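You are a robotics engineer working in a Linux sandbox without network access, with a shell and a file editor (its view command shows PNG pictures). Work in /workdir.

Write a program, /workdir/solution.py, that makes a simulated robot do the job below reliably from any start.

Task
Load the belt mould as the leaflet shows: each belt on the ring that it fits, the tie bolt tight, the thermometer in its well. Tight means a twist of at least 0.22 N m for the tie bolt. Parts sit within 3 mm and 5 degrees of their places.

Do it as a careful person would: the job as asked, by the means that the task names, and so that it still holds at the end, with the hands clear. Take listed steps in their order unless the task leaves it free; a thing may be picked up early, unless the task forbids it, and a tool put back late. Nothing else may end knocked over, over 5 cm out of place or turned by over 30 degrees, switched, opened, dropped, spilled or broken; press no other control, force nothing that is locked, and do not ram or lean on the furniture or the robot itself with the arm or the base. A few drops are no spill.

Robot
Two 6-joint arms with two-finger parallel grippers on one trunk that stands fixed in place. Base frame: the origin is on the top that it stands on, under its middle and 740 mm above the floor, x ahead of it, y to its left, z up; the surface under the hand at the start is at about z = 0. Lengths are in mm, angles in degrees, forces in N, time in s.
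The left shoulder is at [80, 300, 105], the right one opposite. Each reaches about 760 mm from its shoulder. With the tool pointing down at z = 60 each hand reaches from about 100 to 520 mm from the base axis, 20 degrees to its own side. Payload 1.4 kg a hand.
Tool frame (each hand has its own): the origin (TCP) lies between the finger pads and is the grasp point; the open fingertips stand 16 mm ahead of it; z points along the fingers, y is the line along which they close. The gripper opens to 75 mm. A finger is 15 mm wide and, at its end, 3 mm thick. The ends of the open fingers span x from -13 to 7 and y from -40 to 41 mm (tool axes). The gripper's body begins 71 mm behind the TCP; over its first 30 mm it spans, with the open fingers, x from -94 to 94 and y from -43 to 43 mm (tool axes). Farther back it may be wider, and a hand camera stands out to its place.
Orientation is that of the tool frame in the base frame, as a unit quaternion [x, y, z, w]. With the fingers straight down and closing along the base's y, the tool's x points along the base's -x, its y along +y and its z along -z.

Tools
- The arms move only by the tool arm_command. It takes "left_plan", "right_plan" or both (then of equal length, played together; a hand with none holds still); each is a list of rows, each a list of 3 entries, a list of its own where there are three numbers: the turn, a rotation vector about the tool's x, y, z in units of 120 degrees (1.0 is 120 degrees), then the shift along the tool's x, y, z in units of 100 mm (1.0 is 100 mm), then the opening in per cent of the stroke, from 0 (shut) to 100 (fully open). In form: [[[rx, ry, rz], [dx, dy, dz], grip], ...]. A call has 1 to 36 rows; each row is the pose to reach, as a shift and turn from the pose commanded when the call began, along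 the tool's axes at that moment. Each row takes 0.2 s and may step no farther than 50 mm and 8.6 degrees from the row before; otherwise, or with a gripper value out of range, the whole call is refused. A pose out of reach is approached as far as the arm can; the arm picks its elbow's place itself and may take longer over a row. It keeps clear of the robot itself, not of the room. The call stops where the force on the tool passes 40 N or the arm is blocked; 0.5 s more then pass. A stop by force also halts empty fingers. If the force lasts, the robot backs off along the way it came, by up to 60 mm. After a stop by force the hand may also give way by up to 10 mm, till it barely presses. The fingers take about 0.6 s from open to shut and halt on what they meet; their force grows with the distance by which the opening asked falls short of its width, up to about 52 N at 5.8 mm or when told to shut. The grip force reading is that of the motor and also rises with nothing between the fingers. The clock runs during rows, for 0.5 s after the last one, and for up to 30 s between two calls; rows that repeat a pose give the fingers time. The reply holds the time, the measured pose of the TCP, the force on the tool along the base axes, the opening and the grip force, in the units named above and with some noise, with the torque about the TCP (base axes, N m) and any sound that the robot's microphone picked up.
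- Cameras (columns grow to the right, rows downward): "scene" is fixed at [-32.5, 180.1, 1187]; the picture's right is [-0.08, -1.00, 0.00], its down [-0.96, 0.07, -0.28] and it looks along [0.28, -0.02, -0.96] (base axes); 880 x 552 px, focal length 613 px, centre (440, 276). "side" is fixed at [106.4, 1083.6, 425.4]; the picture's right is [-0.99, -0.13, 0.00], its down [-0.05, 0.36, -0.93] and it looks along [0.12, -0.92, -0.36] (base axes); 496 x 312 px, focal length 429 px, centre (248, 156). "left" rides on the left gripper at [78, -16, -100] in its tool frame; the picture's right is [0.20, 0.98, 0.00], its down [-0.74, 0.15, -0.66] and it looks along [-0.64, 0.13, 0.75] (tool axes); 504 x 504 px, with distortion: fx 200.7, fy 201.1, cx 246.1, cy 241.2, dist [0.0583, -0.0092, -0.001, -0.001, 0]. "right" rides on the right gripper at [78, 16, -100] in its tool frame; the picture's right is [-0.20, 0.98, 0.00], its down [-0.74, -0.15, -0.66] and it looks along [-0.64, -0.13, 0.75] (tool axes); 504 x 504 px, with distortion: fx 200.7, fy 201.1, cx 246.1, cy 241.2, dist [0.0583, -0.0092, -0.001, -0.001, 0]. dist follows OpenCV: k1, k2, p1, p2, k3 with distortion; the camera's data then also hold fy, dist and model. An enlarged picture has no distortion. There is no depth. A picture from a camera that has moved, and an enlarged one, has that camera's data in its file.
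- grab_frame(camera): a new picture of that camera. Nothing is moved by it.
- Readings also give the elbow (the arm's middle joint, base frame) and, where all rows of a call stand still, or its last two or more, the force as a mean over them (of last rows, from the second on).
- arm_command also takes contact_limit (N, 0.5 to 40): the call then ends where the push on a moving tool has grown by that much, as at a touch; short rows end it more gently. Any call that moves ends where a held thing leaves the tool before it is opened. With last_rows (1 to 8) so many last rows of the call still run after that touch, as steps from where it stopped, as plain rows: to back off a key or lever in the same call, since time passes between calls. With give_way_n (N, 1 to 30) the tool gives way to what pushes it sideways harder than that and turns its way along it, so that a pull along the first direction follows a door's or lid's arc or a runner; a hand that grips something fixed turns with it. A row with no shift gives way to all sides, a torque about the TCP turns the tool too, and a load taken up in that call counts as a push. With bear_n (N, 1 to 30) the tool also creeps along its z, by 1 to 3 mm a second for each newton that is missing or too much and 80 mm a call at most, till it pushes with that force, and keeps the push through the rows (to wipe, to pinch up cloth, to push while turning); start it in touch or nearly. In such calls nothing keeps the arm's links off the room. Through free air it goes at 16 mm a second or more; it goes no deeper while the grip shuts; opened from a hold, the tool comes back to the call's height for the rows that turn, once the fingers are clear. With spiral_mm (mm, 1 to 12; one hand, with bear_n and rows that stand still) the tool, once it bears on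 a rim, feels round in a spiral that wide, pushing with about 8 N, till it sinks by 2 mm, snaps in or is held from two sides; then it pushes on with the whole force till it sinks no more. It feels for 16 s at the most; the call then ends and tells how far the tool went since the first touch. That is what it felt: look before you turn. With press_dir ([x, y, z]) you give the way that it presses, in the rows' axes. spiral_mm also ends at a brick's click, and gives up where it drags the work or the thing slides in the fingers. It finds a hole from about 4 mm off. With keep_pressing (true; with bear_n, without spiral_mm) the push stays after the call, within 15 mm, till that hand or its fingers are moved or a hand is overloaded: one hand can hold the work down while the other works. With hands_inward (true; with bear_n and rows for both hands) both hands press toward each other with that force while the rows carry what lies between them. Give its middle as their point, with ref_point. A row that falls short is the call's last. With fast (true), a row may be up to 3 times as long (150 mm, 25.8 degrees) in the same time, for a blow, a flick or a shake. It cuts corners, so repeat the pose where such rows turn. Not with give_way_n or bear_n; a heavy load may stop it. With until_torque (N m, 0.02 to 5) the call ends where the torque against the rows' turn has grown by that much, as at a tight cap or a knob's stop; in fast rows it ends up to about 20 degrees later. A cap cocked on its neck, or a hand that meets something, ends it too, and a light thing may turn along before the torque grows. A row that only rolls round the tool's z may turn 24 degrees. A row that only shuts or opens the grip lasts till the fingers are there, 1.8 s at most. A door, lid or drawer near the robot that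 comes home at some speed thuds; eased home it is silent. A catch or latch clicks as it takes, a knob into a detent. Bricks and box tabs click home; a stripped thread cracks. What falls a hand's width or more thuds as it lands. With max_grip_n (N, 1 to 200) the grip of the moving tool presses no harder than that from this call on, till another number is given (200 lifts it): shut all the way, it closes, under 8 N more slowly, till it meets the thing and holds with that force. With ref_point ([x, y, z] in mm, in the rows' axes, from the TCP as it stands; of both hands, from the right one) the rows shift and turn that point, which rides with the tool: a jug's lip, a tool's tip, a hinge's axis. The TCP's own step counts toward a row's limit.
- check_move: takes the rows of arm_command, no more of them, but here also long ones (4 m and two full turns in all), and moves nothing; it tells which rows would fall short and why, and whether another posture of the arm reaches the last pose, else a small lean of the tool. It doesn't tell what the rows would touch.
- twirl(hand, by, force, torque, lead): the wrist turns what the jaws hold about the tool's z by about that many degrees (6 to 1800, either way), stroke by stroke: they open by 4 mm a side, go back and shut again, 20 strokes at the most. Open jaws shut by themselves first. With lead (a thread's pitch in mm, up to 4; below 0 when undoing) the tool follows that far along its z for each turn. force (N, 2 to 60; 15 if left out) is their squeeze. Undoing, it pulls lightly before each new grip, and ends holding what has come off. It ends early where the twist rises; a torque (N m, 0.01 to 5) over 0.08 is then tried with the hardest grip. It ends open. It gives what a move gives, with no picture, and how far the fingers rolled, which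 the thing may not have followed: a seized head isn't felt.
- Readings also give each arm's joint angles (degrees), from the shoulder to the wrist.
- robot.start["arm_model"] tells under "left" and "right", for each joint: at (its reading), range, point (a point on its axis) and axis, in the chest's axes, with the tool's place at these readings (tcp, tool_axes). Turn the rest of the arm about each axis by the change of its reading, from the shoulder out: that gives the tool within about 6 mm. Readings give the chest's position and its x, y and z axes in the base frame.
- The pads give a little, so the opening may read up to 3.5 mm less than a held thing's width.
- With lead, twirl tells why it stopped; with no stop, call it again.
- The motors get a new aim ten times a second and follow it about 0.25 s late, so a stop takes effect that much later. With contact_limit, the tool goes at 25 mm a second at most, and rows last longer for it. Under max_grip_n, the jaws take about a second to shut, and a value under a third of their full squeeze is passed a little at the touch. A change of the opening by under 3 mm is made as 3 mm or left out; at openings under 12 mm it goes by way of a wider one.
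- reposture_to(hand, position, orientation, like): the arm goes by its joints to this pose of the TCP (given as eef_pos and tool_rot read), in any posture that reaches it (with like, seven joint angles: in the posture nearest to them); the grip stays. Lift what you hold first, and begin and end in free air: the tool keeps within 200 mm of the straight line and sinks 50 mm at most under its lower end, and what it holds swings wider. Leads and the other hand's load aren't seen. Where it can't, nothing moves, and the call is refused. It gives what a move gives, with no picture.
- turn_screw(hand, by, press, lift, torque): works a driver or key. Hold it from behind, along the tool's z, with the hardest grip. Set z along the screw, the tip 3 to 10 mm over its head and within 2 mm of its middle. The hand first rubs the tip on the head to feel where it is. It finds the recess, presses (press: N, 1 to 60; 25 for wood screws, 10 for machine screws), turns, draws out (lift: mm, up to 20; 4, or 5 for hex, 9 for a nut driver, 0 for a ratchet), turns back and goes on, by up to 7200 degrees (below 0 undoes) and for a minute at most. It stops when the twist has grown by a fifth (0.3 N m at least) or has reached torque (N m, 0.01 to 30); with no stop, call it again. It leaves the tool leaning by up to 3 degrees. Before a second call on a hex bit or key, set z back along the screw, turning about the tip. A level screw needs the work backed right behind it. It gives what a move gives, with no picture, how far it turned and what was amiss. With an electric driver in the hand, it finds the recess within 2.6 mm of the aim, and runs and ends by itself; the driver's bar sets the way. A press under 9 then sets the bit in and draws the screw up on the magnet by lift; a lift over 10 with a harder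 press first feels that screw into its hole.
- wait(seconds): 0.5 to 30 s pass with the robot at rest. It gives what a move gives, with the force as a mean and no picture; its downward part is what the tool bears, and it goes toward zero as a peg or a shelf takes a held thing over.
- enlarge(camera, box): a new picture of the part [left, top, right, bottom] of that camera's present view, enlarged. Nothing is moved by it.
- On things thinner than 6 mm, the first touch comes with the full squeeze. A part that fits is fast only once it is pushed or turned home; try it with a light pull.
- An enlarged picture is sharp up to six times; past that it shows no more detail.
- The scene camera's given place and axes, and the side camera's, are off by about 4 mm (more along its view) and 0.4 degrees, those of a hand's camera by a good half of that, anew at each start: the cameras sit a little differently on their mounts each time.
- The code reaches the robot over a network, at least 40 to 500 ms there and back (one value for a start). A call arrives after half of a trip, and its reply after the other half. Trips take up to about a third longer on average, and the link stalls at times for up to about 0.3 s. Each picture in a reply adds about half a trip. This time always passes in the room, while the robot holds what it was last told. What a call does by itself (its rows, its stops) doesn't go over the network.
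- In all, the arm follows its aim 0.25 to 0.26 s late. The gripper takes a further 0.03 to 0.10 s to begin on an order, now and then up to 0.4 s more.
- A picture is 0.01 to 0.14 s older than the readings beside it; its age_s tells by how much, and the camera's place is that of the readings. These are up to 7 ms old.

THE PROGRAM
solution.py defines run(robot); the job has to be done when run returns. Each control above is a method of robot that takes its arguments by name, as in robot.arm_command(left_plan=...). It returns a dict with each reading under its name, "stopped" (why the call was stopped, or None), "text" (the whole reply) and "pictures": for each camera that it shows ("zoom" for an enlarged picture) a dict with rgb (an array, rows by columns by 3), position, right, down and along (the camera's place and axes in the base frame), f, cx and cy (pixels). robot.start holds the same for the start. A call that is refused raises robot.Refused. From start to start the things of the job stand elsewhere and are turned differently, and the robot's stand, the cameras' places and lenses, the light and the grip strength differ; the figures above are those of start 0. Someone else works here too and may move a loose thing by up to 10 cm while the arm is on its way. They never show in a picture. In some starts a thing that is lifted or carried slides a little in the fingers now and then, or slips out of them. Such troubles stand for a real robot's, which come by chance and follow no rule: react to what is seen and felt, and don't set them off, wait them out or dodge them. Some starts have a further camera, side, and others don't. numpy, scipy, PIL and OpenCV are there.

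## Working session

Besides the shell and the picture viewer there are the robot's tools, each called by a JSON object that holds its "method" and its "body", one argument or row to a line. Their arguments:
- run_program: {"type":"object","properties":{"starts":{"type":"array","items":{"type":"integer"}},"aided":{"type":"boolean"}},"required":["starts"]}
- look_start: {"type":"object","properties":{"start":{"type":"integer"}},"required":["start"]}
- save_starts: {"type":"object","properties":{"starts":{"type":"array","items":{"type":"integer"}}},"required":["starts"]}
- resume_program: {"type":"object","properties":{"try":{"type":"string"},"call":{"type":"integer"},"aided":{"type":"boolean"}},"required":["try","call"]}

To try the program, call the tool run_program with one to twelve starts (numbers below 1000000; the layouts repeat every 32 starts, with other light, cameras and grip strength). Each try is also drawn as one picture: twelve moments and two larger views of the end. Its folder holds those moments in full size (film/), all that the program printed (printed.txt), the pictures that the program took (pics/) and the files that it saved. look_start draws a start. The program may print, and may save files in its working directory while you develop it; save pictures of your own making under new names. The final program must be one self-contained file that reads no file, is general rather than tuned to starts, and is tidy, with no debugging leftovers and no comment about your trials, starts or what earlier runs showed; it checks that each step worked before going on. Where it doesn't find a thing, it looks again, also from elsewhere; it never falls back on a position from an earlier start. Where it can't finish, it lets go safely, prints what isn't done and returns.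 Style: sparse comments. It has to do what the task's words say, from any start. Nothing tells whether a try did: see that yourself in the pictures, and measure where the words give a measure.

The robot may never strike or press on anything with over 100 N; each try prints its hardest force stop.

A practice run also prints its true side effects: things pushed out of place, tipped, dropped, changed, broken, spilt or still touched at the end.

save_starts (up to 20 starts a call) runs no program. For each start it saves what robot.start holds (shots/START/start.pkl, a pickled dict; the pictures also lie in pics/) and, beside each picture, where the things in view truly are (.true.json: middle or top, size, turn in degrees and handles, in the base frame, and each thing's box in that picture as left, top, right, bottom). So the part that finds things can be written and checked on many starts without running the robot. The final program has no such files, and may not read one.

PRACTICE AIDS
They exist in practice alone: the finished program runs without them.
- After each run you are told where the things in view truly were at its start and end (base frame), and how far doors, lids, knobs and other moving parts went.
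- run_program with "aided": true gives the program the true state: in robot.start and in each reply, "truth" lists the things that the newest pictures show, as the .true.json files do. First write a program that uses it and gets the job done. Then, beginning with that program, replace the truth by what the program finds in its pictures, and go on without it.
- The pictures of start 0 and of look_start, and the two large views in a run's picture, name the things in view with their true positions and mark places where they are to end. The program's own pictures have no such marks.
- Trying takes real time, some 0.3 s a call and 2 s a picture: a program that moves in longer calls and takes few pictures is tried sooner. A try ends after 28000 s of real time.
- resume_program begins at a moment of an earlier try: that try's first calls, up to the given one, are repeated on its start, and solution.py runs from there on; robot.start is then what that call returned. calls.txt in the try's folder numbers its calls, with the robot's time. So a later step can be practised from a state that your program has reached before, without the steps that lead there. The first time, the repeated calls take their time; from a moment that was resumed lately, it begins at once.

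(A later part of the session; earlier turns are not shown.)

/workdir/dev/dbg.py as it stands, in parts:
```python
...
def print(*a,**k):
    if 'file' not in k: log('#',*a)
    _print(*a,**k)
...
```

```bash
cd /workdir; cat dev/p70_plan.py dev/p85_rods.py
```

```text
# ---------------------------------------------------------------- moving about

RAISED = np.array([0, -27.7, 96.6, 33.1, 0, 0])
TUCKED = np.array([0, -42, 92, 82, 0, 0])
PARKED = np.array([75, -3, 60, 45, 0, 0])
# Postures that between them leave all of the table open to the fixed camera.
ASIDE = [PARKED, np.array([125, 30, 18, 80, 0, 0]), np.r_[-5, PARKED[1:]], np.r_[40, PARKED[1:]]]
EFFORT = np.array([6.0, 6.0, 5.0, 3.5, 3.0, 1.5])


def shortfall(value, enough):
    """A cost that grows from 0 to 1 as a margin shrinks from enough to nothing."""
    return np.clip(1 - value / enough, 0, None) ** 2


def lifted(T, height):
    return shift(z=height) @ T


def parked(arm, posture=PARKED):
    return np.r_[posture[0] * SIDES[arm.hand], posture[1:]]


class Room:
    """The free space for one arm, with what it holds."""

    def __init__(self, table, arm, opening=None, but=(), alone=False, berth=0):
        self.arm = arm
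        self.carried = self.riding(table, arm, arm.opening if opening is None else opening, but)
        self.solids = table.solids([*but, *(each.load for each in table.arms.values())]) + [(MAST, np.eye(4))]
        self.solids += [(PEDESTAL, shift(*each.foot)) for each in table.arms.values() if each is not arm]
        if 'leaflet' in table.things:
            self.solids += [(BOARD, table['leaflet']), (BOXES, table['leaflet'])]
        for other in table.arms.values():
            if other is not arm:
                carried = self.riding(table, other, other.width, but)
                centres, radii = other.balls(parked(other) if alone else other.q, carried)
                self.solids.append((Balls(centres, radii + berth), np.eye(4)))

    @staticmethod
    def riding(table, arm, opening, but=()):
        balls = [hand_balls(arm.hand, opening)]
        if arm.load and arm.load not in but:
            balls.append(load_balls(SHAPES[arm.load], table.things[arm.load].local))
        return np.vstack(balls)

    def gaps(self, qs, floor=0.0):
        """The least distance to anything, and to postures where the arm was stopped, for each set of joint angles."""
        centres, radii = self.arm.balls(qs, self.carried)
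        gaps = np.minimum(centres[..., 2] - radii - floor, 60)
        for shape, T in self.solids:
            at_least = norm(centres - apply(T, shape.centre), axis=-1) - radii - shape.bound
            near = np.nonzero(at_least < np.minimum(gaps, 40))
            if len(near[0]):
                gaps[near] = np.minimum(gaps[near], shape.distance(apply(inv(T), centres[near])) - radii[near[-1]])
        hand = centres[:, 12:]
        upper_arm = (norm(hand[:, :, None] - centres[:, None, :7], axis=-1) - radii[:7]).min(2)
        foot = PEDESTAL.distance((hand - self.arm.foot).reshape(-1, 3)).reshape(upper_arm.shape)
        gaps = np.minimum(gaps.min(1), (np.minimum(upper_arm, foot) - radii[12:]).min(1))
        for q in self.arm.mishaps:
            away = norm(centres - self.arm.balls(q, self.carried)[0], axis=-1).max(1)
            gaps = np.minimum(gaps, 5 - 3 * len(self.arm.mishaps) + away / 4)
        return gaps

    def best(self, paths, extra=0.0, least=2.0, enough=12.0):
        """Of tool poses by [step of a path, kind, variant]: each kind's least awkward variant, and its cost."""
        paths = np.asarray(paths)
        qs = self.arm.joints(paths)
        play = slack(qs).min(0)
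        heights = (paths[..., 2, :3] @ self.carried[:, :3].T + paths[..., 2, 3:] - self.carried[:, 3]).min(0)
        strain = shortfall(qs[..., 2].min(0) - 14, 35) + 2 * shortfall(play, 12)
        strain += norm(qs[0, ..., 4:] / [90, 150], axis=-1)
        strain += extra + 4 * shortfall(heights[..., self.carried[:, 3] > 10].min(-1), enough)
        strain[(play < 2) | (heights.min(-1) < least - 1)] = np.inf
        variants, costs = np.zeros(len(play), int), np.full(len(play), np.inf)
        for choice in strain.argsort(1).T:
            i = np.flatnonzero(strain[np.arange(len(play)), choice] < costs)
            if not len(i):
                break
            gaps = np.min([self.gaps(q[i, choice[i]], -enough) for q in qs], 0)
            cost = np.where(gaps < least, np.inf, 4 * shortfall(gaps, enough) + strain[i, choice[i]])
            variants[i] = np.where(cost < costs[i], choice[i], variants[i])
            costs[i] = np.minimum(cost, costs[i])
        return variants, costs

    def route(self, start, goal):
        """Waypoints in joint space, from a road map whose roads are checked as they are wanted; loads stay low."""
        ends = np.array([start, goal])
        margins, places = self.gaps(ends, 10), forward(self.arm.hand, ends)[:, :3, 3]
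        random = np.random.default_rng(1)
        for count, spread, least in ((250, 0.7, 22), (15, 1.5, 22), (250, 1.5, 14), (15, 2.5, 10), (250, 2.5, 6)):
            t = random.random((count, 1))
            noise = random.normal(size=(count, 6)) * random.random((count, 1)) * spread * [18, 25, 25, 10, 12, 12]
            noise[:, 3] -= noise[:, 1] + noise[:, 2]
            high = [np.r_[q[0], RAISED[1:4], q[4:] * k] for q in ends for k in (0, 1)]
            high += [np.r_[turn, TUCKED[1:]] for turn in np.linspace(start[0], goal[0], 5)]
            high += [self.arm.joints(lifted(T, rise)) for T in self.arm.at(ends) for rise in (25, 50)]
            nodes = np.vstack([start + t * (goal - start) + noise, *high, *self.arm.waypoints[-20:]])
            nodes = np.clip(nodes[~np.isnan(nodes).any(1)], LOWEST + 3, HIGHEST - 3)
            nodes = np.vstack([ends, nodes[self.gaps(nodes, 10) > least - 2]])
            lengths = cdist(nodes * EFFORT, nodes * EFFORT)
            heights = forward(self.arm.hand, nodes)[:, 2, 3] * bool(self.arm.load)
            costs, checked = lengths * (1 + ((heights + heights[:, None]) / 300) ** 2) + 30, set()
            while len(checked) < 900:
                total, before = dijkstra(costs, indices=0, return_predecessors=True)
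                if total[1] > 1e6:
                    break
                path = [1]
                while path[0]:
                    path.insert(0, before[path[0]])
                roads = [road for road in zip(path, path[1:]) if road not in checked]
                if not roads:
                    return list(nodes[path])
                for i, j in roads:
                    qs = np.linspace(nodes[i], nodes[j], int(lengths[i, j] / 14) + 3)
                    gaps, away = self.gaps(qs, 10), cdist(forward(self.arm.hand, qs)[:, :3, 3], places)
                    wanted = (np.minimum(margins, 0.7 * margins) - 2 + away * least / 100).min(1, initial=least)
                    toll = lengths[i, j] * 4 * shortfall(gaps, 40).mean() if (gaps > wanted).all() else 1e7
                    costs[i, j] = costs[j, i] = costs[i, j] + toll
                    checked |= {(i, j), (j, i)}
        raise Trouble(f'no free way for the {self.arm.hand} arm')

    def paced(self, waypoints, step):
        """Rows along straight legs in joint space, easing in and out of each leg and slow where it is tight."""
        rows = []
        for a, b in zip(waypoints, waypoints[1:]):
            qs = np.linspace(a, b, 25)
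            far = norm(np.diff(self.arm.balls(qs, self.carried)[0], axis=0), axis=-1).max(1)
            speeds = np.clip(0.9 * self.gaps((qs[1:] + qs[:-1]) / 2), 10, step)
            times = np.r_[0, np.cumsum(np.maximum(far / speeds, np.abs(b - a).max() / 24 / 7) + 1e-6)]
            ramp = np.cumsum([0.4] + [1] * int(times[-1]) + [0.5, 0.1])
            rows += [a + (b - a) * t for t in np.interp(ramp / ramp[-1], times / times[-1], np.linspace(0, 1, 25))]
        return rows


class Mover:
    """Takes the arms from place to place, and their cameras to what they are to see."""

    def __init__(self, table):
        self.table, self.arms = table, list(table.arms.values())

    def other(self, arm):
        return next(each for each in self.arms if each is not arm)

    def travel(self, arm, goal, opening=None, settle=True):
        """Goes to a tool pose or to joint angles by a free way; the fingers narrow only when they are there."""
        goal = arm.joints(goal) if goal.ndim == 2 else goal
        if slack(goal) < -1.5:
            raise Trouble(f'{arm.hand} arm cannot reach')
        widest = max(arm.opening, opening or 0)
        room = Room(self.table, arm, max(widest, arm.width))
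        waypoints = room.route(arm.aim, goal)
        arm.play(room.paced(waypoints, 30 if arm.load else 40), widest)
        arm.waypoints += waypoints[:-1]
        if settle:
            arm.settle([goal], opening)

    def park(self, arm, posture=PARKED):
        if np.abs(arm.aim - parked(arm, posture)).max() > 4:
            self.travel(arm, parked(arm, posture), settle=False)

    def make_room(self, arm):
        """Takes the other arm out of the way, unless it holds something."""
        if not self.other(arm).load:
            self.park(self.other(arm))

    def vantage(self, arm, point, distance, aside=0, tilt=0):
        """A tool pose from which the hand's camera sees a point well, and its cost."""
        yaws, tilts, nearer = np.mgrid[-75:76:15, -30:91:6, 0:3].reshape(3, -1)
        ahead = bearing(point - arm.foot)
        poses = np.array([downward(point, ahead + a, t) @ shift(5, 0, distance * (0.22 * k - 1))
                          for a, t, k in zip(yaws, tilts, nearer)])
        room = Room(self.table, arm, alone=not self.other(arm).load, berth=20)
        unlike = np.abs(yaws - aside) / 15 + np.abs(tilts - tilt) / 25 + nearer / 2
        variants, costs = room.best([[poses]], unlike, 20, 45)
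        return poses[variants[0]], costs[0]

    def observers(self, *look):
        """The arms, the one with the better vantage first."""
        return sorted(self.arms, key=lambda arm: self.vantage(arm, *look)[1])

    def behold(self, arm, point, distance=170, aside=0, tilt=0):
        """Brings a hand's camera to look at a point; gives its wide view, or None if it cannot."""
        T, cost = self.vantage(arm, point, distance, aside, tilt)
        if np.isinf(cost):
            return None
        self.make_room(arm)
        self.travel(arm, T)
        view = self.table.wide(arm.hand)
        self.table.sight_fingers(view)
        self.table.align(view)
        return view

    def unfold(self):
        """Lifts both hands from where they start to above all that stands on the table."""
        for arm in self.arms:
            arm.play(Room(self.table, arm).paced([arm.aim, np.r_[arm.aim[0], RAISED[1:]]], 40))

    def look_from_above(self, wanted):
        """Surveys with the fixed camera, with the arms swung here and there, until the wanted things are found."""
        for posture in ASIDE:
            if all(name in self.table.things for name in wanted):
                return
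            for arm in self.arms:
                self.park(arm, posture)
            self.table.survey(self.table.overview('scene'))

    def look_around(self, wanted):
        """Goes over the table with the hands' cameras, until the wanted things are found."""
        middle = self.table['base'] if 'base' in self.table.things else pose(rz(90), (150, 0, 0))
        for spot in apply(middle, [(x, y, 0) for x in (0, -220, 220, -440, 440) for y in (-150, 120)]):
            if all(name in self.table.things for name in wanted):
                return
            view = self.behold(self.observers(spot, 210)[0], spot, 210)
            if view:
                self.table.survey(view, spot[:2] - 230, spot[:2] + 230)

    def calibrate(self, arm):
        """Looks at known things from several postures, which shows the errors of the arm."""
        points = [self.table.middle(name) for name in self.table.things if name in ('base', *ROUND)]
        points.sort(key=lambda point: norm(point - arm.foot) + 1000 * (point[0] < arm.foot[0] + 30))
        points = sorted(points[:7], key=lambda point: bearing(point - arm.foot))
        middle = np.mean(points, 0)
        for point, distance, aside in ((middle, 200, 0), (points[0], 150, -30), (points[-1], 150, 30),
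                                       (self.table.middle('base'), 170, -30)):
            self.behold(arm, point, distance, aside)


# ---------------------------------------------------------------- bolt and thermometer

# What each goes into, the mouth of its hole there, how far the hand takes it in, and how far it then sinks.
HOLES = {'bolt': ('collar', 16 * UP, 95, 139), 'thermometer': ('base', WELL_AT, 24, 30)}
KNOB_HEIGHT = 161
# The knob is held on the axis of the wrist's last joint, so that one joint alone turns it.
KNOB_IN_HAND = np.array([-44.0, 0.0, -41.0])
STROKE_END = 100
PITCH = 1.25
SNUG, TIGHT = 0.28, 0.38


class Loader(Stacker):
    """Puts the bolt and the thermometer into their holes, and tightens the bolt."""

    def mouth(self, name):
        part, place = HOLES[name][:2]
        return shift(*apply(self.table[part], place))

    def watch(self, name):
        """Looks at a rod and the mould together with every camera; tells whether one saw both."""
        table, seen = self.table, []
        marks = MOULD[-4:] if name == 'bolt' else ['base'] + MOULD[:4]
        for camera in table.cameras:
            middle = (table.middle(name) + self.mouth(name)[:3, 3]) / 2
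            view = table.close_up(camera, middle, SHAPES[name].bound + 45)
            if table.align(view, marks):
                seen.append(bool(table.sight(view, name)))
        if not seen:
            raise Lost('the mould is not where it had been seen')
        return any(seen)

    def stray(self, name):
        """How far the tip of a rod is beside its hole, and how unsure that is."""
        table = self.table

        def offset():
            return (table[name] - self.mouth(name))[:2, 3]

        H = table.estimate.slopes(table.things[name].keys + table.things[HOLES[name][0]].keys, offset)
        return norm(offset()), np.sqrt(np.linalg.eigvalsh(H @ table.estimate.P @ H.T)[-1])

    def depth(self, name):
        return (self.mouth(name) - self.table[name])[2, 3]

    def line_up(self, arm, name, over):
        """Brings the tip just over its hole, while the other hand looks on from one side and another."""
        watcher = self.other(arm)
        for step, aside in enumerate((-40, 40, 0, -40, 40, 0)):
            point = self.mouth(name)[:3, 3] + SHAPES[name].bound / 2 * UP
            if not step or self.stray(name)[1] > 0.6:
                if not self.behold(watcher, point, SHAPES[name].bound + 130, aside, 50):
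                    self.park(watcher, ASIDE[step % 2])
            seen = self.watch(name)
            off, unsure = self.stray(name)
            if not seen:
                self.sight_load(arm)
            elif step and off < 1.0 + 0.2 * step and unsure < 0.6 + 0.06 * step ** 2:
                return
            arm.go(over(8), 8, 1.5, self.table.things[name].local[:3, 3])
        raise Trouble(f'{name} does not come over its hole')

    def insert(self, name):
        depth = HOLES[name][2]
        way = dict(backs=(0, depth / 2, depth + 35))
        goal = lifted(self.mouth(name), -depth)
        arm = self.holder(name) or self.fetch(name, self.ratings(name, goal, **way))
        self.make_room(arm)
        turn = self.bearer(arm, goal, **way)

        def over(height):
            return self.carrying(arm, turn, lifted(self.mouth(name), height))

        self.travel(arm, over(35))
        self.sight_load(arm)
        self.line_up(arm, name, over)
        arm.go(over(-16), 2, shake=1.0, shaking=0.8, free=False)
        self.doubt_hold(arm, scale=2)
        seen = self.watch(name)
        off, unsure = self.stray(name)
        if not seen or self.depth(name) < 8 or off > 4 + 2 * unsure:
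            raise Trouble(f'{name} does not go into its hole')
        self.make_room(arm)
        if arm.go(over(-depth), 4, shake=1.0, shaking=0.7, free=False) > 12:
            raise Trouble(f'{name} sticks in its hole')
        self.release(arm, 56)
        self.note_rod(name)
        arm.retreat(backed(arm.at(arm.aim), 55, True), 10)

    def note_rod(self, name, screwed_in=0):
        self.table.fix(name, inv(self.table['base']) @ lifted(self.mouth(name), -HOLES[name][3] - screwed_in))

    def confirm(self, name):
        """Looks whether a rod stands in its hole, from one side and another."""
        self.note_rod(name)
        point = self.table.middle(name) + SHAPES[name].bound / 2 * UP
        for aside in (0, 45):
            for arm in self.observers(point, 190, aside, 50):
                if self.behold(arm, point, 190, aside, 50) and self.watch(name):
                    return self.note_rod(name)
        self.table.forget(name)
        raise Trouble(f'{name} is not seen in its hole')

    def on_knob(self, arm, roll=0.0, above=0.0):
        knob = apply(self.table['bolt'], (KNOB_HEIGHT + above) * UP)
        return downward(knob, bearing(knob - arm.foot) - roll) @ shift(*-KNOB_IN_HAND)

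    def reach_knob(self):
        """Brings the open fingers of the better placed hand down round the knob; gives that arm."""
        table = self.table
        arm = max(self.arms, key=lambda each: slack(each.joints(self.on_knob(each))))
        self.make_room(arm)
        above = max((h for h in (0, 6, 12, 18, 24) if slack(arm.joints(self.on_knob(arm, 0, h))) > 0), default=0)
        self.travel(arm, self.on_knob(arm, 0, above), STROKE)
        for _ in range(2):
            view = table.close_up(arm.hand, self.mouth('bolt')[:3, 3], 70)
            if not sum(bool(table.sight(view, mark)) for mark in MOULD[-4:]):
                raise Lost('the mould is not where it had been seen')
            if arm.go(self.on_knob(arm), 6, 1.0, KNOB_IN_HAND) > 4:
                raise Trouble('something keeps the hand from the knob')
        return arm

    def stroke(self, arm, idle):
        """Turns the held knob, in small steps once it resists; tells whether it has got tight."""
        twists = np.zeros(6)
        while arm.aim[5] < STROKE_END - 3:
            if twists[-1] > 0.12:
                arm.roll(arm.aim[5] + 6, 7)
            else:
                try:
                    arm.roll(STROKE_END, 7.5, until_torque=0.22)
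                except Stopped:
                    arm.roll(arm.aim[5] + 5, 7)
            twists = np.r_[twists[1:], arm.twist - idle]
            if twists[-2:].mean() > TIGHT or twists.min() > SNUG:
                return True
        return False

    def tighten(self, name):
        """Screws the bolt in, stroke by stroke, until it resists with well over the twist asked for."""
        arm, idle = self.reach_knob(), []
        for stroke in range(20):
            arm.roll(-STROKE_END, 22, fast=True)
            idle.append(-arm.twist)
            sunk = min(stroke * PITCH * STROKE_END / 180, 5)
            arm.go(self.on_knob(arm, -STROKE_END, -sunk), 6, 1.3, KNOB_IN_HAND, shake=1.3)
            arm.grip(0, max_grip_n=36)
            held = 30 < arm.width < 43
            tight = held and self.stroke(arm, np.clip(np.mean(idle), 0, 0.15))
            arm.grip(62)
            if not held:
                raise Trouble('the grip on the knob failed')
            if tight:
                self.note_rod(name, 5)
                return arm.roll(0, 8, opening=STROKE)
        raise Trouble('the bolt does not get tight')
```

```bash
cd /workdir; tail -32 runs/048_start236/calls.txt | cut -c1-200; ls runs/048_start236/pics | tail -30; cat dev/dv.py; cat mk vv
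```

```text
395 1044.6 s grab_frame
396 1045.1 s enlarge
397 1045.9 s grab_frame
398 1047.5 s arm_command
399 1055.8 s arm_command
400 1060.4 s arm_command
401 1064.3 s arm_command
402 1064.6 s enlarge
403 1069.7 s arm_command
404 1071.8 s arm_command
405 1075.8 s arm_command
406 1076.0 s enlarge
407 1081.2 s arm_command
408 1082.6 s arm_command
409 1084.2 s arm_command
410 1092.5 s arm_command
411 1093.8 s arm_command
412 1095.8 s arm_command
413 1097.2 s arm_command
414 1099.0 s arm_command
415 1104.7 s arm_command
416 1109.1 s arm_command
417 1113.1 s arm_command
418 1113.4 s enlarge
419 1118.8 s arm_command
420 1120.4 s arm_command
421 1125.2 s arm_command
422 1125.5 s enlarge
423 1126.6 s grab_frame
424 1133.2 s arm_command
425 1141.7 s arm_command
426 1146.9 s arm_command
400_right.json
400_right.png
403_right.json
403_right.png
407_zoom.json
407_zoom.png
409_zoom.json
409_zoom.png
414_zoom.json
414_zoom.png
418_zoom.json
418_zoom.png
428_zoom.json
428_zoom.png
439_right.json
439_right.png
440_zoom.json
440_zoom.png
441_right.json
441_right.png
446_zoom.json
446_zoom.png
450_zoom.json
450_zoom.png
463_zoom.json
463_zoom.png
467_zoom.json
467_zoom.png
468_right.json
468_right.png
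import json,pickle,glob,sys,time,os
from PIL import Image
for f in sorted(glob.glob('/workdir/dev/p[0-9][0-9]_*.py')): exec(compile(open(f).read(),f,'exec'))
np.set_printoptions(precision=2,suppress=True,linewidth=170)
def loadpic(f):
    d=json.load(open(f[:-4]+'.json'));d['rgb']=np.array(Image.open(f).convert('RGB'));return d
def truth(s):
    T={}
    for f in glob.glob(f'/workdir/shots/{s%32}/pics/*.true.json')+glob.glob(f'/workdir/shots/{s%32+32}/pics/*.true.json'):
        for x in json.load(open(f))['things']:
            n=x['name'];d=int(x['size'][0])
            k=f'ring{d}' if n.endswith('ring') else f'belt{d}' if n.endswith('belt') else n.split()[-1]
            T[k]=x
    return T
def dots(im,view,shape,T,f,steel=False,r=12):
    v=view.part(apply(T,shape.centre),shape.bound,steel);k=Contour(v,shape,T)
    if len(k.px):
        for p,o in zip(k.px-v.c+view.c,k.offsets(2.3)):
            cv2.circle(im,tuple(np.int32(f(p)*16)),r,(0,255,0) if abs(o)<1.3 else (255,0,0),-1,cv2.LINE_AA,4)
def draw(view,items,z=1,r=12):
    im=cv2.resize(view.rgb,None,fx=z,fy=z,interpolation=cv2.INTER_CUBIC)
    for sh,T in items: dots(im,view,sh,T,lambda p:(p+.5)*z-.5,sh in(BOLT,THERMOMETER,LEAFLET),r)
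    return im
def crop(view,shape,T,w=200,text='',steel=False,k=1.25):
    c=view.project(apply(T,shape.centre));r=shape.bound*view.scale(apply(T,shape.centre))*k;z=w/2/r
    im=cv2.warpAffine(view.rgb,np.array([[z,0,w/2-z*c[0]],[0,z,w/2-z*c[1]]]),(w,w),flags=cv2.INTER_CUBIC)
    dots(im,view,shape,T,lambda p:(p-c)*z+w/2,steel)
    cv2.putText(im,text,(2,12),0,0.42,(255,0,255),1)
    return im
def tile(ims,cols,out='/workdir/m.png',w=None):
    if w: ims=[cv2.resize(i,(w,int(w*i.shape[0]/i.shape[1])),interpolation=cv2.INTER_AREA) for i in ims]
    h=max(i.shape[0] for i in ims);w=max(i.shape[1] for i in ims)
    W=np.zeros((h*((len(ims)+cols-1)//cols),w*cols,3),np.uint8)
    for k,i in enumerate(ims): W[k//cols*h:k//cols*h+i.shape[0],k%cols*w:k%cols*w+i.shape[1]]=i
    Image.fromarray(W).save(out)

class Fake:
    Refused=Exception
    def __init__(s,start): s.start=pickle.load(open(f'/workdir/shots/{start%32}/start.pkl','rb'))
def offline(path,start):
    st=pickle.load(open(path,'rb'));t=Table(Fake(start))
    for h,(c,o,l,m) in st['arms'].items():
        a=t.arms[h];a.sent=a.told=c;a.q=inverse(h,c);a.opening,a.load=o,l;a.camera.anchor=m;a.width=o
    for n,(A,F,p,v) in sorted(st['things'].items(),key=lambda kv:kv[1][2] is not None):
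        t.things[n]=Frame(t.estimate,n,A,F,p and (t.arms.get(p) or t.things[p]),v)
    t.estimate.x,t.estimate.P,t.estimate.slots=st['x'],st['P'],st['slots'];t.stacked=st.get('stacked',{})
    return t
def why(room,q):
    c,r=room.arm.balls(np.array([q]),room.carried);c=c[0];o=[]
    for sh,T in room.solids:
        d=sh.distance(apply(inv(T),c))-r;o.append((round(d.min()),next((n for n,x in SHAPES.items() if x is sh),type(sh).__name__),int(d.argmin())))
    return sorted(o)[:3],round((c[:,2]-r).min()),room.gaps(np.array([q])).round()
#!/bin/bash
cd /workdir; if [ -z "$1" ]; then cat dev/p[0-9]*.py > solution.py; else cat dev/p[0-9]*.py dev/dbg.py dev/$1.py > solution.py; fi; python -m pyflakes solution.py 2>/dev/null | head; python -m py_compile solution.py
#!/usr/bin/env python
import sys,glob
from PIL import Image
import os;os.path.exists("/workdir/m.png") and os.remove("/workdir/m.png")
r=glob.glob(f'/workdir/runs/{sys.argv[1]}*')[0];w=int(sys.argv[2]);cols=int(sys.argv[3]);fs=[]
for a in sys.argv[4:]:
    if '-' in a:
        lo,hi=map(int,a.split('-'));fs+=[f for f in sorted(glob.glob(r+'/v*.jpg')) if lo<=int(f[-7:-4])<=hi]
    elif a[0]=='p': fs+=sorted(glob.glob(r+'/pics/%03d_*.png'%int(a[1:])))
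    elif a[0]=='f': fs+=[sorted(glob.glob(r+'/film/*'))[int(a[1:])]]
    else: fs+=glob.glob(r+"/v%03d.jpg"%int(a))
from PIL import ImageDraw
ims=[Image.open(f).convert('RGB') for f in fs];ims=[i.resize((w,w*i.height//i.width),Image.LANCZOS) for i in ims]
h=max(i.height for i in ims);cols=min(cols,len(ims));W=Image.new('RGB',(w*cols,h*-(-len(ims)//cols)))
for k,(i,f) in enumerate(zip(ims,fs)):
    ImageDraw.Draw(i).text((3,3),f.split('/')[-1][:-4],fill=(255,0,255));W.paste(i,(k%cols*w,k//cols*h))
W.save('/workdir/m.png')
```

```bash
cd /workdir; python - <<'E'
from PIL import Image
im=Image.open('runs/048_start236/s237.jpg');print(im.size)
W,H=im.size
im.save('/tmp/a.png')
import json,glob
print(glob.glob('runs/048_start236/*.json'), glob.glob('runs/048_start236/*.txt'))
E
cat dev/dbg.py; python - <<'E'
from PIL import Image
im=Image.open('/workdir/runs/048_start236/s237.jpg'); im.thumbnail((1400,1400)); im.save('/workdir/m.png')
E
```

```text
(2112, 1324)
[] ['runs/048_start236/log.txt', 'runs/048_start236/calls.txt', 'runs/048_start236/printed.txt']


# ---- dev hooks
import pickle,time,os
from PIL import Image
np.set_printoptions(precision=1,suppress=True,linewidth=200)
LOG=open('log.txt','w');CROPS=[];T0=time.time();NCALL=[0]
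def log(*a): print('%4.0f c%d'%(time.time()-T0,NCALL[0]),*a,file=LOG,flush=True)
_print=print
def print(*a,**k):
    if 'file' not in k: log('#',*a)
    _print(*a,**k)
def things_of(r):
    t=r.get('truth') or []
    if isinstance(t,dict): t=t.get('things') or [x for v in t.values() for x in (v.get('things',[]) if isinstance(v,dict) else v if isinstance(v,list) else [])]
    return [x for x in t if isinstance(x,dict) and 'name' in x and 'size' in x and 'centre' in x]
class Counted:
    def __init__(s,r): s.r=r;s.start=r.start;s.Refused=r.Refused;s.truth={}
    def __getattr__(s,k):
        f=getattr(s.r,k)
        def g(**kw):
            NCALL[0]+=1;r=f(**kw);s.last=r
            for x in things_of(r):
                k=(x['name'],round(x['size'][0]) if 'belt' in x['name'] else 0);now=(np.array(x['centre']),x.get('tilt'))
                if k in s.truth and norm(s.truth[k][0]-now[0])>3 and 'nolog' not in kw: log('  TRUE',k[0][:14],k[1],s.truth[k][0],'->',now[0],'tilt',now[1])
                s.truth[k]=now
            for a,b in r.items():
                if 'sound' in a or 'hear' in a: log('  SOUND',b)
            return r
        return g
def _dots(im,view,shape,T,f,steel):
    v=view.part(apply(T,shape.centre),shape.bound,steel);k=Contour(v,shape,T)
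    if len(k.px):
        for p,o in zip(k.px-v.c+view.c,k.offsets(2.3)):
            cv2.circle(im,tuple(np.int32(f(p)*16)),12,(0,255,0) if abs(o)<1.3 else (255,0,0),-1,cv2.LINE_AA,4)
_measure=Table.measure
def measure(self,view,frame,shape,least=0.55,blur=1.0):
    name=next((n for n,s in SHAPES.items() if s is shape),'fingers' if isinstance(frame,Arm) else 'group')
    before=inv(view.T)@frame.pose;last={}
    init=Fit.__init__
    def spy(f,*a,**k):
        init(f,*a,**k);f.steel=a[4]
        if 'f' not in last or f.support>last['f'].support: last['f']=f
    Fit.__init__=spy
    try: r=_measure(self,view,frame,shape,least,blur)
    finally: Fit.__init__=init
    f=last.get('f')
    if f is not None:
        log('   see',view.camera,name,'OK' if r else 'no','sup %.2f sh %.2f'%(f.support,f.share),'moved',apply(f.T,shape.centre)-f.pivot,'%.1f'%gap(f.T,f.start)[1])
        if view.rgb.shape[1]<900:
            if not hasattr(view,'im'): view.im=view.rgb.copy();view.n=NCALL[0]
            if name!='group':
                _dots(view.im,view,shape,f.T,lambda p:p,f.steel)
                Image.fromarray(view.im).save('v%03d.jpg'%view.n,quality=88)
    return r
Table.measure=measure
_settle=Arm.settle
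def settle(self,qs,*a,**k):
    _settle(self,qs,*a,**k);W=forward(self.hand,qs[-1])
    log('  settle',self.hand,len(qs),'err',self.told[:3,3]-W[:3,3],'%.1f'%gap(self.told,W)[1],'q',self.q.round(),'F',self.reply[self.hand+'_force'],'w',self.width,'dr',self.track['droop'])
Arm.settle=settle
_grip=Arm.grip
def grip(self,*a,**k):
    _grip(self,*a,**k);log('  grip',a,k,self.width,self.reply[self.hand+'_gripper_force'])
Arm.grip=grip
def checkpoint(table,tag):
    robot=table.robot;table.robot=None
    for a in table.arms.values(): a.robot=None
    keep={c:v.traced for c,v in table.lenses.items()}
    st=dict(x=table.estimate.x,P=table.estimate.P,slots=table.estimate.slots,
      things={n:(t.anchor,t.free,t.parent and (t.parent.hand if isinstance(t.parent,Arm) else t.parent.key),t.pivot) for n,t in table.things.items()},
      stacked=table.stacked,holds={h:a.load and HOLDS[a.load].index(a.hold) for h,a in table.arms.items()},arms={h:(a.command,a.opening,a.load,a.camera.anchor) for h,a in table.arms.items()},call=NCALL[0],pics=PICS[0])
    pickle.dump(st,open(f'ck_{tag}.pkl','wb'));table.robot=robot
    for a in table.arms.values(): a.robot=robot
    log('checkpoint',tag)
PICS=[None]
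def begin(robot):
    r=Counted(robot);PICS[0]=robot.start['pictures'];return Table(r)
def restore(robot,path):
    st=pickle.load(open(path,'rb'));r=Counted(robot);r.start=dict(robot.start,pictures=st['pics']);PICS[0]=st['pics'];NCALL[0]=st['call']
    t=Table(r)
    for h,(c,o,l,m) in st['arms'].items(): a=t.arms[h];a.sent,a.opening,a.load=c,o,l;a.track.P[:6,:6]*=0.02;a.camera.anchor=m;a.camera.pivot=m[:3,3]
    for n,(A,F,p,v) in sorted(st['things'].items(),key=lambda kv:kv[1][2] is not None):
        t.things[n]=Frame(t.estimate,n,A,F,p and (t.arms.get(p) or t.things[p]),v)
    for h,v in st.get('holds',{}).items():
        if t.arms[h].load: t.arms[h].hold=HOLDS[t.arms[h].load][v]
    t.stacked=st.get('stacked') or {n:f.local for n,f in t.things.items() if f.parent is t.things['base']}
    t.estimate.x,t.estimate.P,t.estimate.slots=st['x'],st['P'],st['slots']
    return t
_pick=Handler.pick
def pick(self,arm,name,hold,spin):
    log('pick',name,arm.hand,'axis',hold.T[:3,2].round(2),'at',hold.T[:3,3]);_pick(self,arm,name,hold,spin)
Handler.pick=pick
_plan=Handler.plan
def plan(self,name,g):
    t=time.time();p=_plan(self,name,g);log('plan',name,'%.1fs'%(time.time()-t),'direct',np.min(g,1),'stations',len(p.stations));return p
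Handler.plan=plan
def _wrap(cls,fn):
    f=getattr(cls,fn)
    def g(self,*a,**k):
        if fn[:5]!='look_' or fn=='look_in_place' or any(n not in self.table.things for n in a[0]): log('>>',fn,*[x.hand if isinstance(x,Arm) else x[:3,3] if isinstance(x,np.ndarray) and x.ndim==2 else x for x in a])
        return f(self,*a,**k)
    g.__name__=fn;setattr(cls,fn,g)
for _f in ('stack','insert','tighten','recover','lay_aside','find_mould','look_from_above','look_around','set_down','press_belt','clear_hands','inspect','drag','confirm','look_in_place'): _wrap(Job,_f)
_seek=Job.seek
def seek(self,name):
    checkpoint(self.table,'%d'%NCALL[0]);return _seek(self,name)
Job.seek=seek
_survey=Table.survey
def survey(self,view,*a):
    had=set(self.things);t=time.time();_survey(self,view,*a)
    log('survey',view.camera,'%.0fs'%(time.time()-t),[(n,self.middle(n).round()) for n in self.things if n not in had] if had else '','missing',[n for n in NEEDED if n not in self.things])
    if view.rgb.shape[1]>900: Image.fromarray(view.rgb).save('s%03d.jpg'%NCALL[0],quality=92)
Table.survey=survey
_run=run
def run(robot):
    PICS[0]=robot.start['pictures']
    try: _run(Counted(robot))
    except Exception:
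        import traceback;log(traceback.format_exc());_print(traceback.format_exc()[-400:])
def resume(robot,path,tightened=False):
    job=Job(restore(robot,path));job.done={(job.confirm,'bolt'),(job.tighten,'bolt')} if tightened else set()
    while job.steps_left() and job.persist(job.take_step): pass
    job.persist(job.clear_hands);print([(a.__name__,n) for a,n in job.steps_left()])

def _after(cls,fn,say):
    f=getattr(cls,fn)
    def g(self,*a,**k):
        r=f(self,*a,**k);log(*say(self,r,*a));return r
    g.__name__=fn;setattr(cls,fn,g)
_after(Job,'watch',lambda j,r,n:(n,'seen',r,(j.table[n]-j.mouth(n))[:3,3],'lean %.1f'%angle(j.table[n][:3,2],UP),'unsure %.2f'%j.stray(n)[1]))
_after(Job,'seated',lambda j,r,a,n:(n,a.hand,'seated',r,(j.table[n]-j.seat(n))[:3,3]))
_after(Arm,'roll',lambda a,r,*x:('twist',a.q[5].round(),round(a.twist,2),a.width,'lag',round(a.aim[5]-a.q[5],1)))
```

View /workdir/m.png

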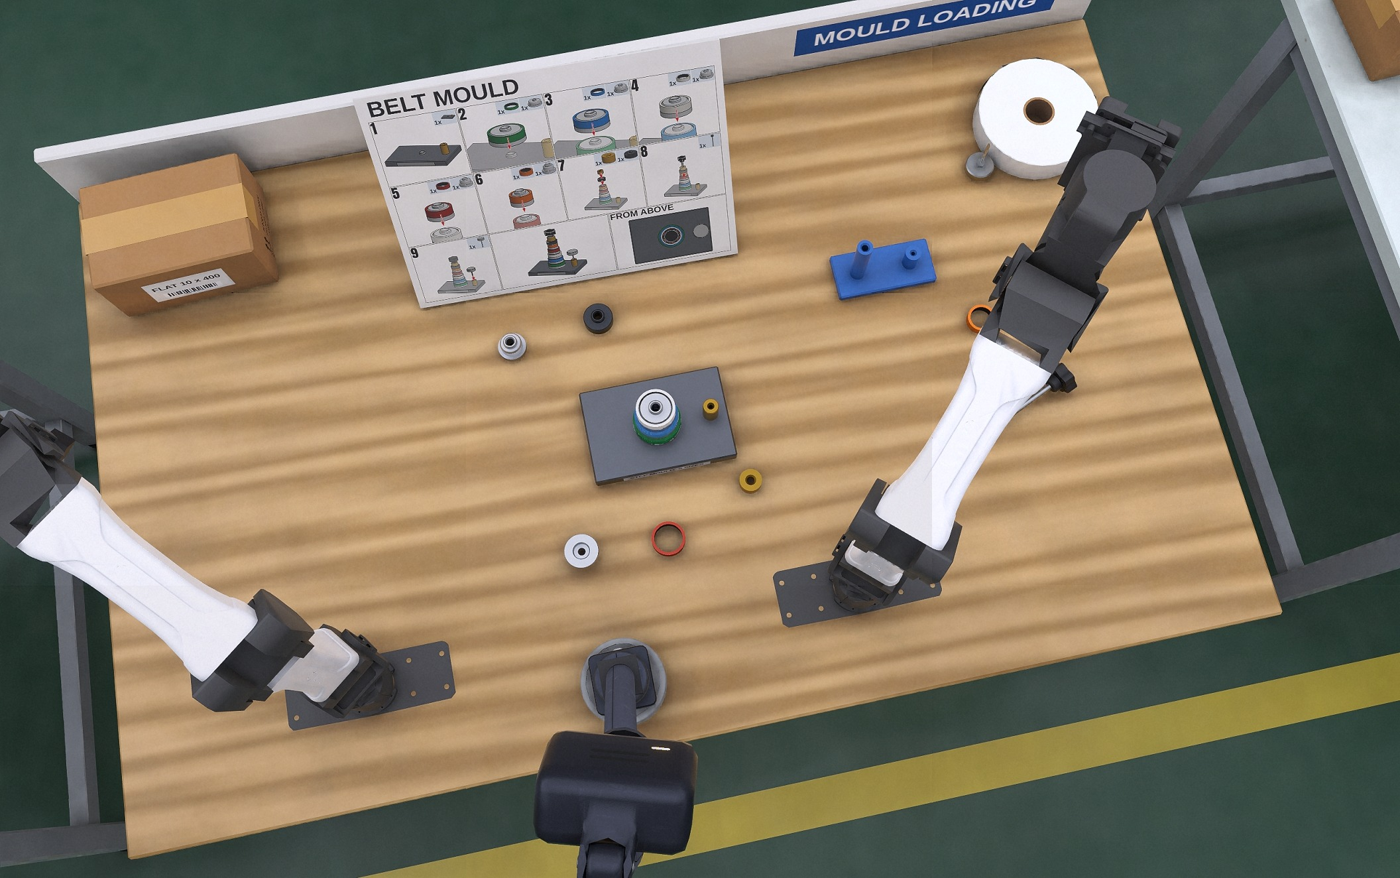

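```bash
cd /workdir; for f in $(grep -l -E "left the tool|slipped out" runs/*/log.txt); do echo "== $f"; grep -n -E "left the tool|slipped out" $f | grep -v ">> recover" | cut -c1-130 | head -4; done; ls runs/048_start236/pics | sed -n 120,330p | tr '\n' ' '
```

```text
== runs/032_start51/log.txt
240: 444 c125 # left arm stopped: stopped in row 6 (left hand): the held thing left the tool; the commanded pose is now the measur
243: 445 c126 # ring 48 has slipped out of the hand
831:1600 c401 # left arm stopped: stopped in row 16 (left hand): the held thing left the tool; the commanded pose is now the measu
== runs/032_start75/log.txt
261: 488 c129 # left arm stopped: stopped in row 5 (left hand): the held thing left the tool; the commanded pose is now the measur
264: 488 c130 # ring 48 has slipped out of the hand
== runs/032_start79/log.txt
550:1105 c325 # left arm stopped: stopped in row 5 (left hand): the held thing left the tool; the commanded pose is now the measur
553:1106 c326 # cover has slipped out of the hand
== runs/032_start80/log.txt
794:1888 c454 # right arm stopped: stopped in row 16 (right hand): the held thing left the tool; the commanded pose is now the mea
== runs/034_start110/log.txt
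701:1845 c396 # left arm: stopped in row 5 (left hand): the held thing left the tool; the commanded pose is now the measured one
704:1846 c397 # thermometer has slipped out of the hand
== runs/034_start56/log.txt
430: 928 c236 # left arm: stopped in row 1 (left hand): the held thing left the tool; the commanded pose is now the measured one
== runs/034_start61/log.txt
98: 208 c48 # left arm: stopped in row 5 (left hand): the held thing left the tool; the commanded pose is now the measured one
101: 209 c49 # ring 60 has slipped out of the hand
== runs/034_start89/log.txt
313: 652 c210 # left arm: stopped in row 5 (left hand): the held thing left the tool; the commanded pose is now the measured one
316: 653 c211 # ring 54 has slipped out of the hand
== runs/041_start129/log.txt
554:1062 c349 # right arm: stopped in row 5 (right hand): the held thing left the tool; the commanded pose is now the measured one
557:1063 c350 # bolt has slipped out of the hand
== runs/041_start159/log.txt
415: 725 c239 # left arm: stopped in row 5 (left hand): the held thing left the tool; the commanded pose is now the measured one
418: 726 c240 # ring 36 has slipped out of the hand
== runs/045_start217/log.txt
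98: 187 c50 # left arm: stopped in row 5 (left hand): the held thing left the tool; the commanded pose is now the measured one
101: 188 c51 # cover has slipped out of the hand
== runs/045_start220/log.txt
487:1068 c299 # right arm: stopped in row 6 (right hand): the held thing left the tool; the commanded pose is now the measured one
490:1069 c300 # bolt has slipped out of the hand
== runs/048_start236/log.txt
274: 646 c188 # right arm: stopped in row 7 (right hand): the held thing left the tool; the commanded pose is now the measured one
277: 648 c189 # ring 42 has slipped out of the hand
== runs/048_start240/log.txt
264: 588 c165 # left arm: stopped in row 5 (left hand): the held thing left the tool; the commanded pose is now the measured one
267: 590 c166 # ring 42 has slipped out of the hand
191_zoom.png 193_zoom.json 193_zoom.png 197_zoom.json 197_zoom.png 201_zoom.json 201_zoom.png 202_right.json 202_right.png 204_scene.json 204_scene.png 205_zoom.json 205_zoom.png 206_zoom.json 206_zoom.png 207_zoom.json 207_zoom.png 208_zoom.json 208_zoom.png 209_zoom.json 209_zoom.png 210_zoom.json 210_zoom.png 211_zoom.json 211_zoom.png 212_zoom.json 212_zoom.png 213_zoom.json 213_zoom.png 216_zoom.json 216_zoom.png 218_zoom.json 218_zoom.png 227_scene.json 227_scene.png 228_zoom.json 228_zoom.png 229_zoom.json 229_zoom.png 230_zoom.json 230_zoom.png 231_zoom.json 231_zoom.png 232_zoom.json 232_zoom.png 233_zoom.json 233_zoom.png 234_zoom.json 234_zoom.png 235_zoom.json 235_zoom.png 236_zoom.json 236_zoom.png 239_scene.json 239_scene.png 240_zoom.json 240_zoom.png 241_zoom.json 241_zoom.png 242_zoom.json 242_zoom.png 243_zoom.json 243_zoom.png 244_zoom.json 244_zoom.png 245_zoom.json 245_zoom.png 246_zoom.json 246_zoom.png 247_zoom.json 247_zoom.png 248_zoom.json 248_zoom.png 251_scene.json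 251_scene.png 252_zoom.json 252_zoom.png 253_zoom.json 253_zoom.png 254_zoom.json 254_zoom.png 255_zoom.json 255_zoom.png 256_zoom.json 256_zoom.png 257_zoom.json 257_zoom.png 258_zoom.json 258_zoom.png 259_zoom.json 259_zoom.png 260_zoom.json 260_zoom.png 263_scene.json 263_scene.png 264_zoom.json 264_zoom.png 265_zoom.json 265_zoom.png 266_zoom.json 266_zoom.png 267_zoom.json 267_zoom.png 268_zoom.json 268_zoom.png 269_zoom.json 269_zoom.png 270_zoom.json 270_zoom.png 271_zoom.json 271_zoom.png 272_zoom.json 272_zoom.png 276_left.json 276_left.png 281_right.json 281_right.png 284_right.json 284_right.png 288_left.json 288_left.png 292_left.json 292_left.png 296_right.json 296_right.png 299_right.json 299_right.png 304_left.json 304_left.png 308_right.json 308_right.png 311_right.json 311_right.png 316_left.json 316_left.png 317_zoom.json 317_zoom.png 318_zoom.json 318_zoom.png 320_scene.json 320_scene.png 321_zoom.json 321_zoom.png 322_zoom.json 322_zoom.png 323_zoom.json 323_zoom.png 324_zoom.json 324_zoom.png 325_zoom.json 325_zoom.png 326_zoom.json 326_zoom.png 327_zoom.json 327_zoom.png 328_zoom.json 328_zoom.png 329_zoom.json 329_zoom.png 332_scene.json 332_scene.png 333_zoom.json 333_zoom.png 334_zoom.json 334_zoom.png 335_zoom.json 335_zoom.png 336_zoom.json 336_zoom.png 337_zoom.json 337_zoom.png 338_zoom.json 338_zoom.png 339_zoom.json 339_zoom.png 340_zoom.json 340_zoom.png 341_zoom.json 341_zoom.png 344_scene.json 344_scene.png 345_zoom.json 345_zoom.png 346_zoom.json 346_zoom.png 347_zoom.json 347_zoom.png 348_zoom.json 348_zoom.png 349_zoom.json 349_zoom.png 350_zoom.json 350_zoom.png 351_zoom.json 351_zoom.png 352_zoom.json 352_zoom.png 353_zoom.json 353_zoom.png 356_scene.json 356_scene.png 357_zoom.json 357_zoom.png 358_zoom.json 358_zoom.png 359_zoom.json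 359_zoom.png 360_zoom.json 360_zoom.png 361_zoom.json 361_zoom.png 
```

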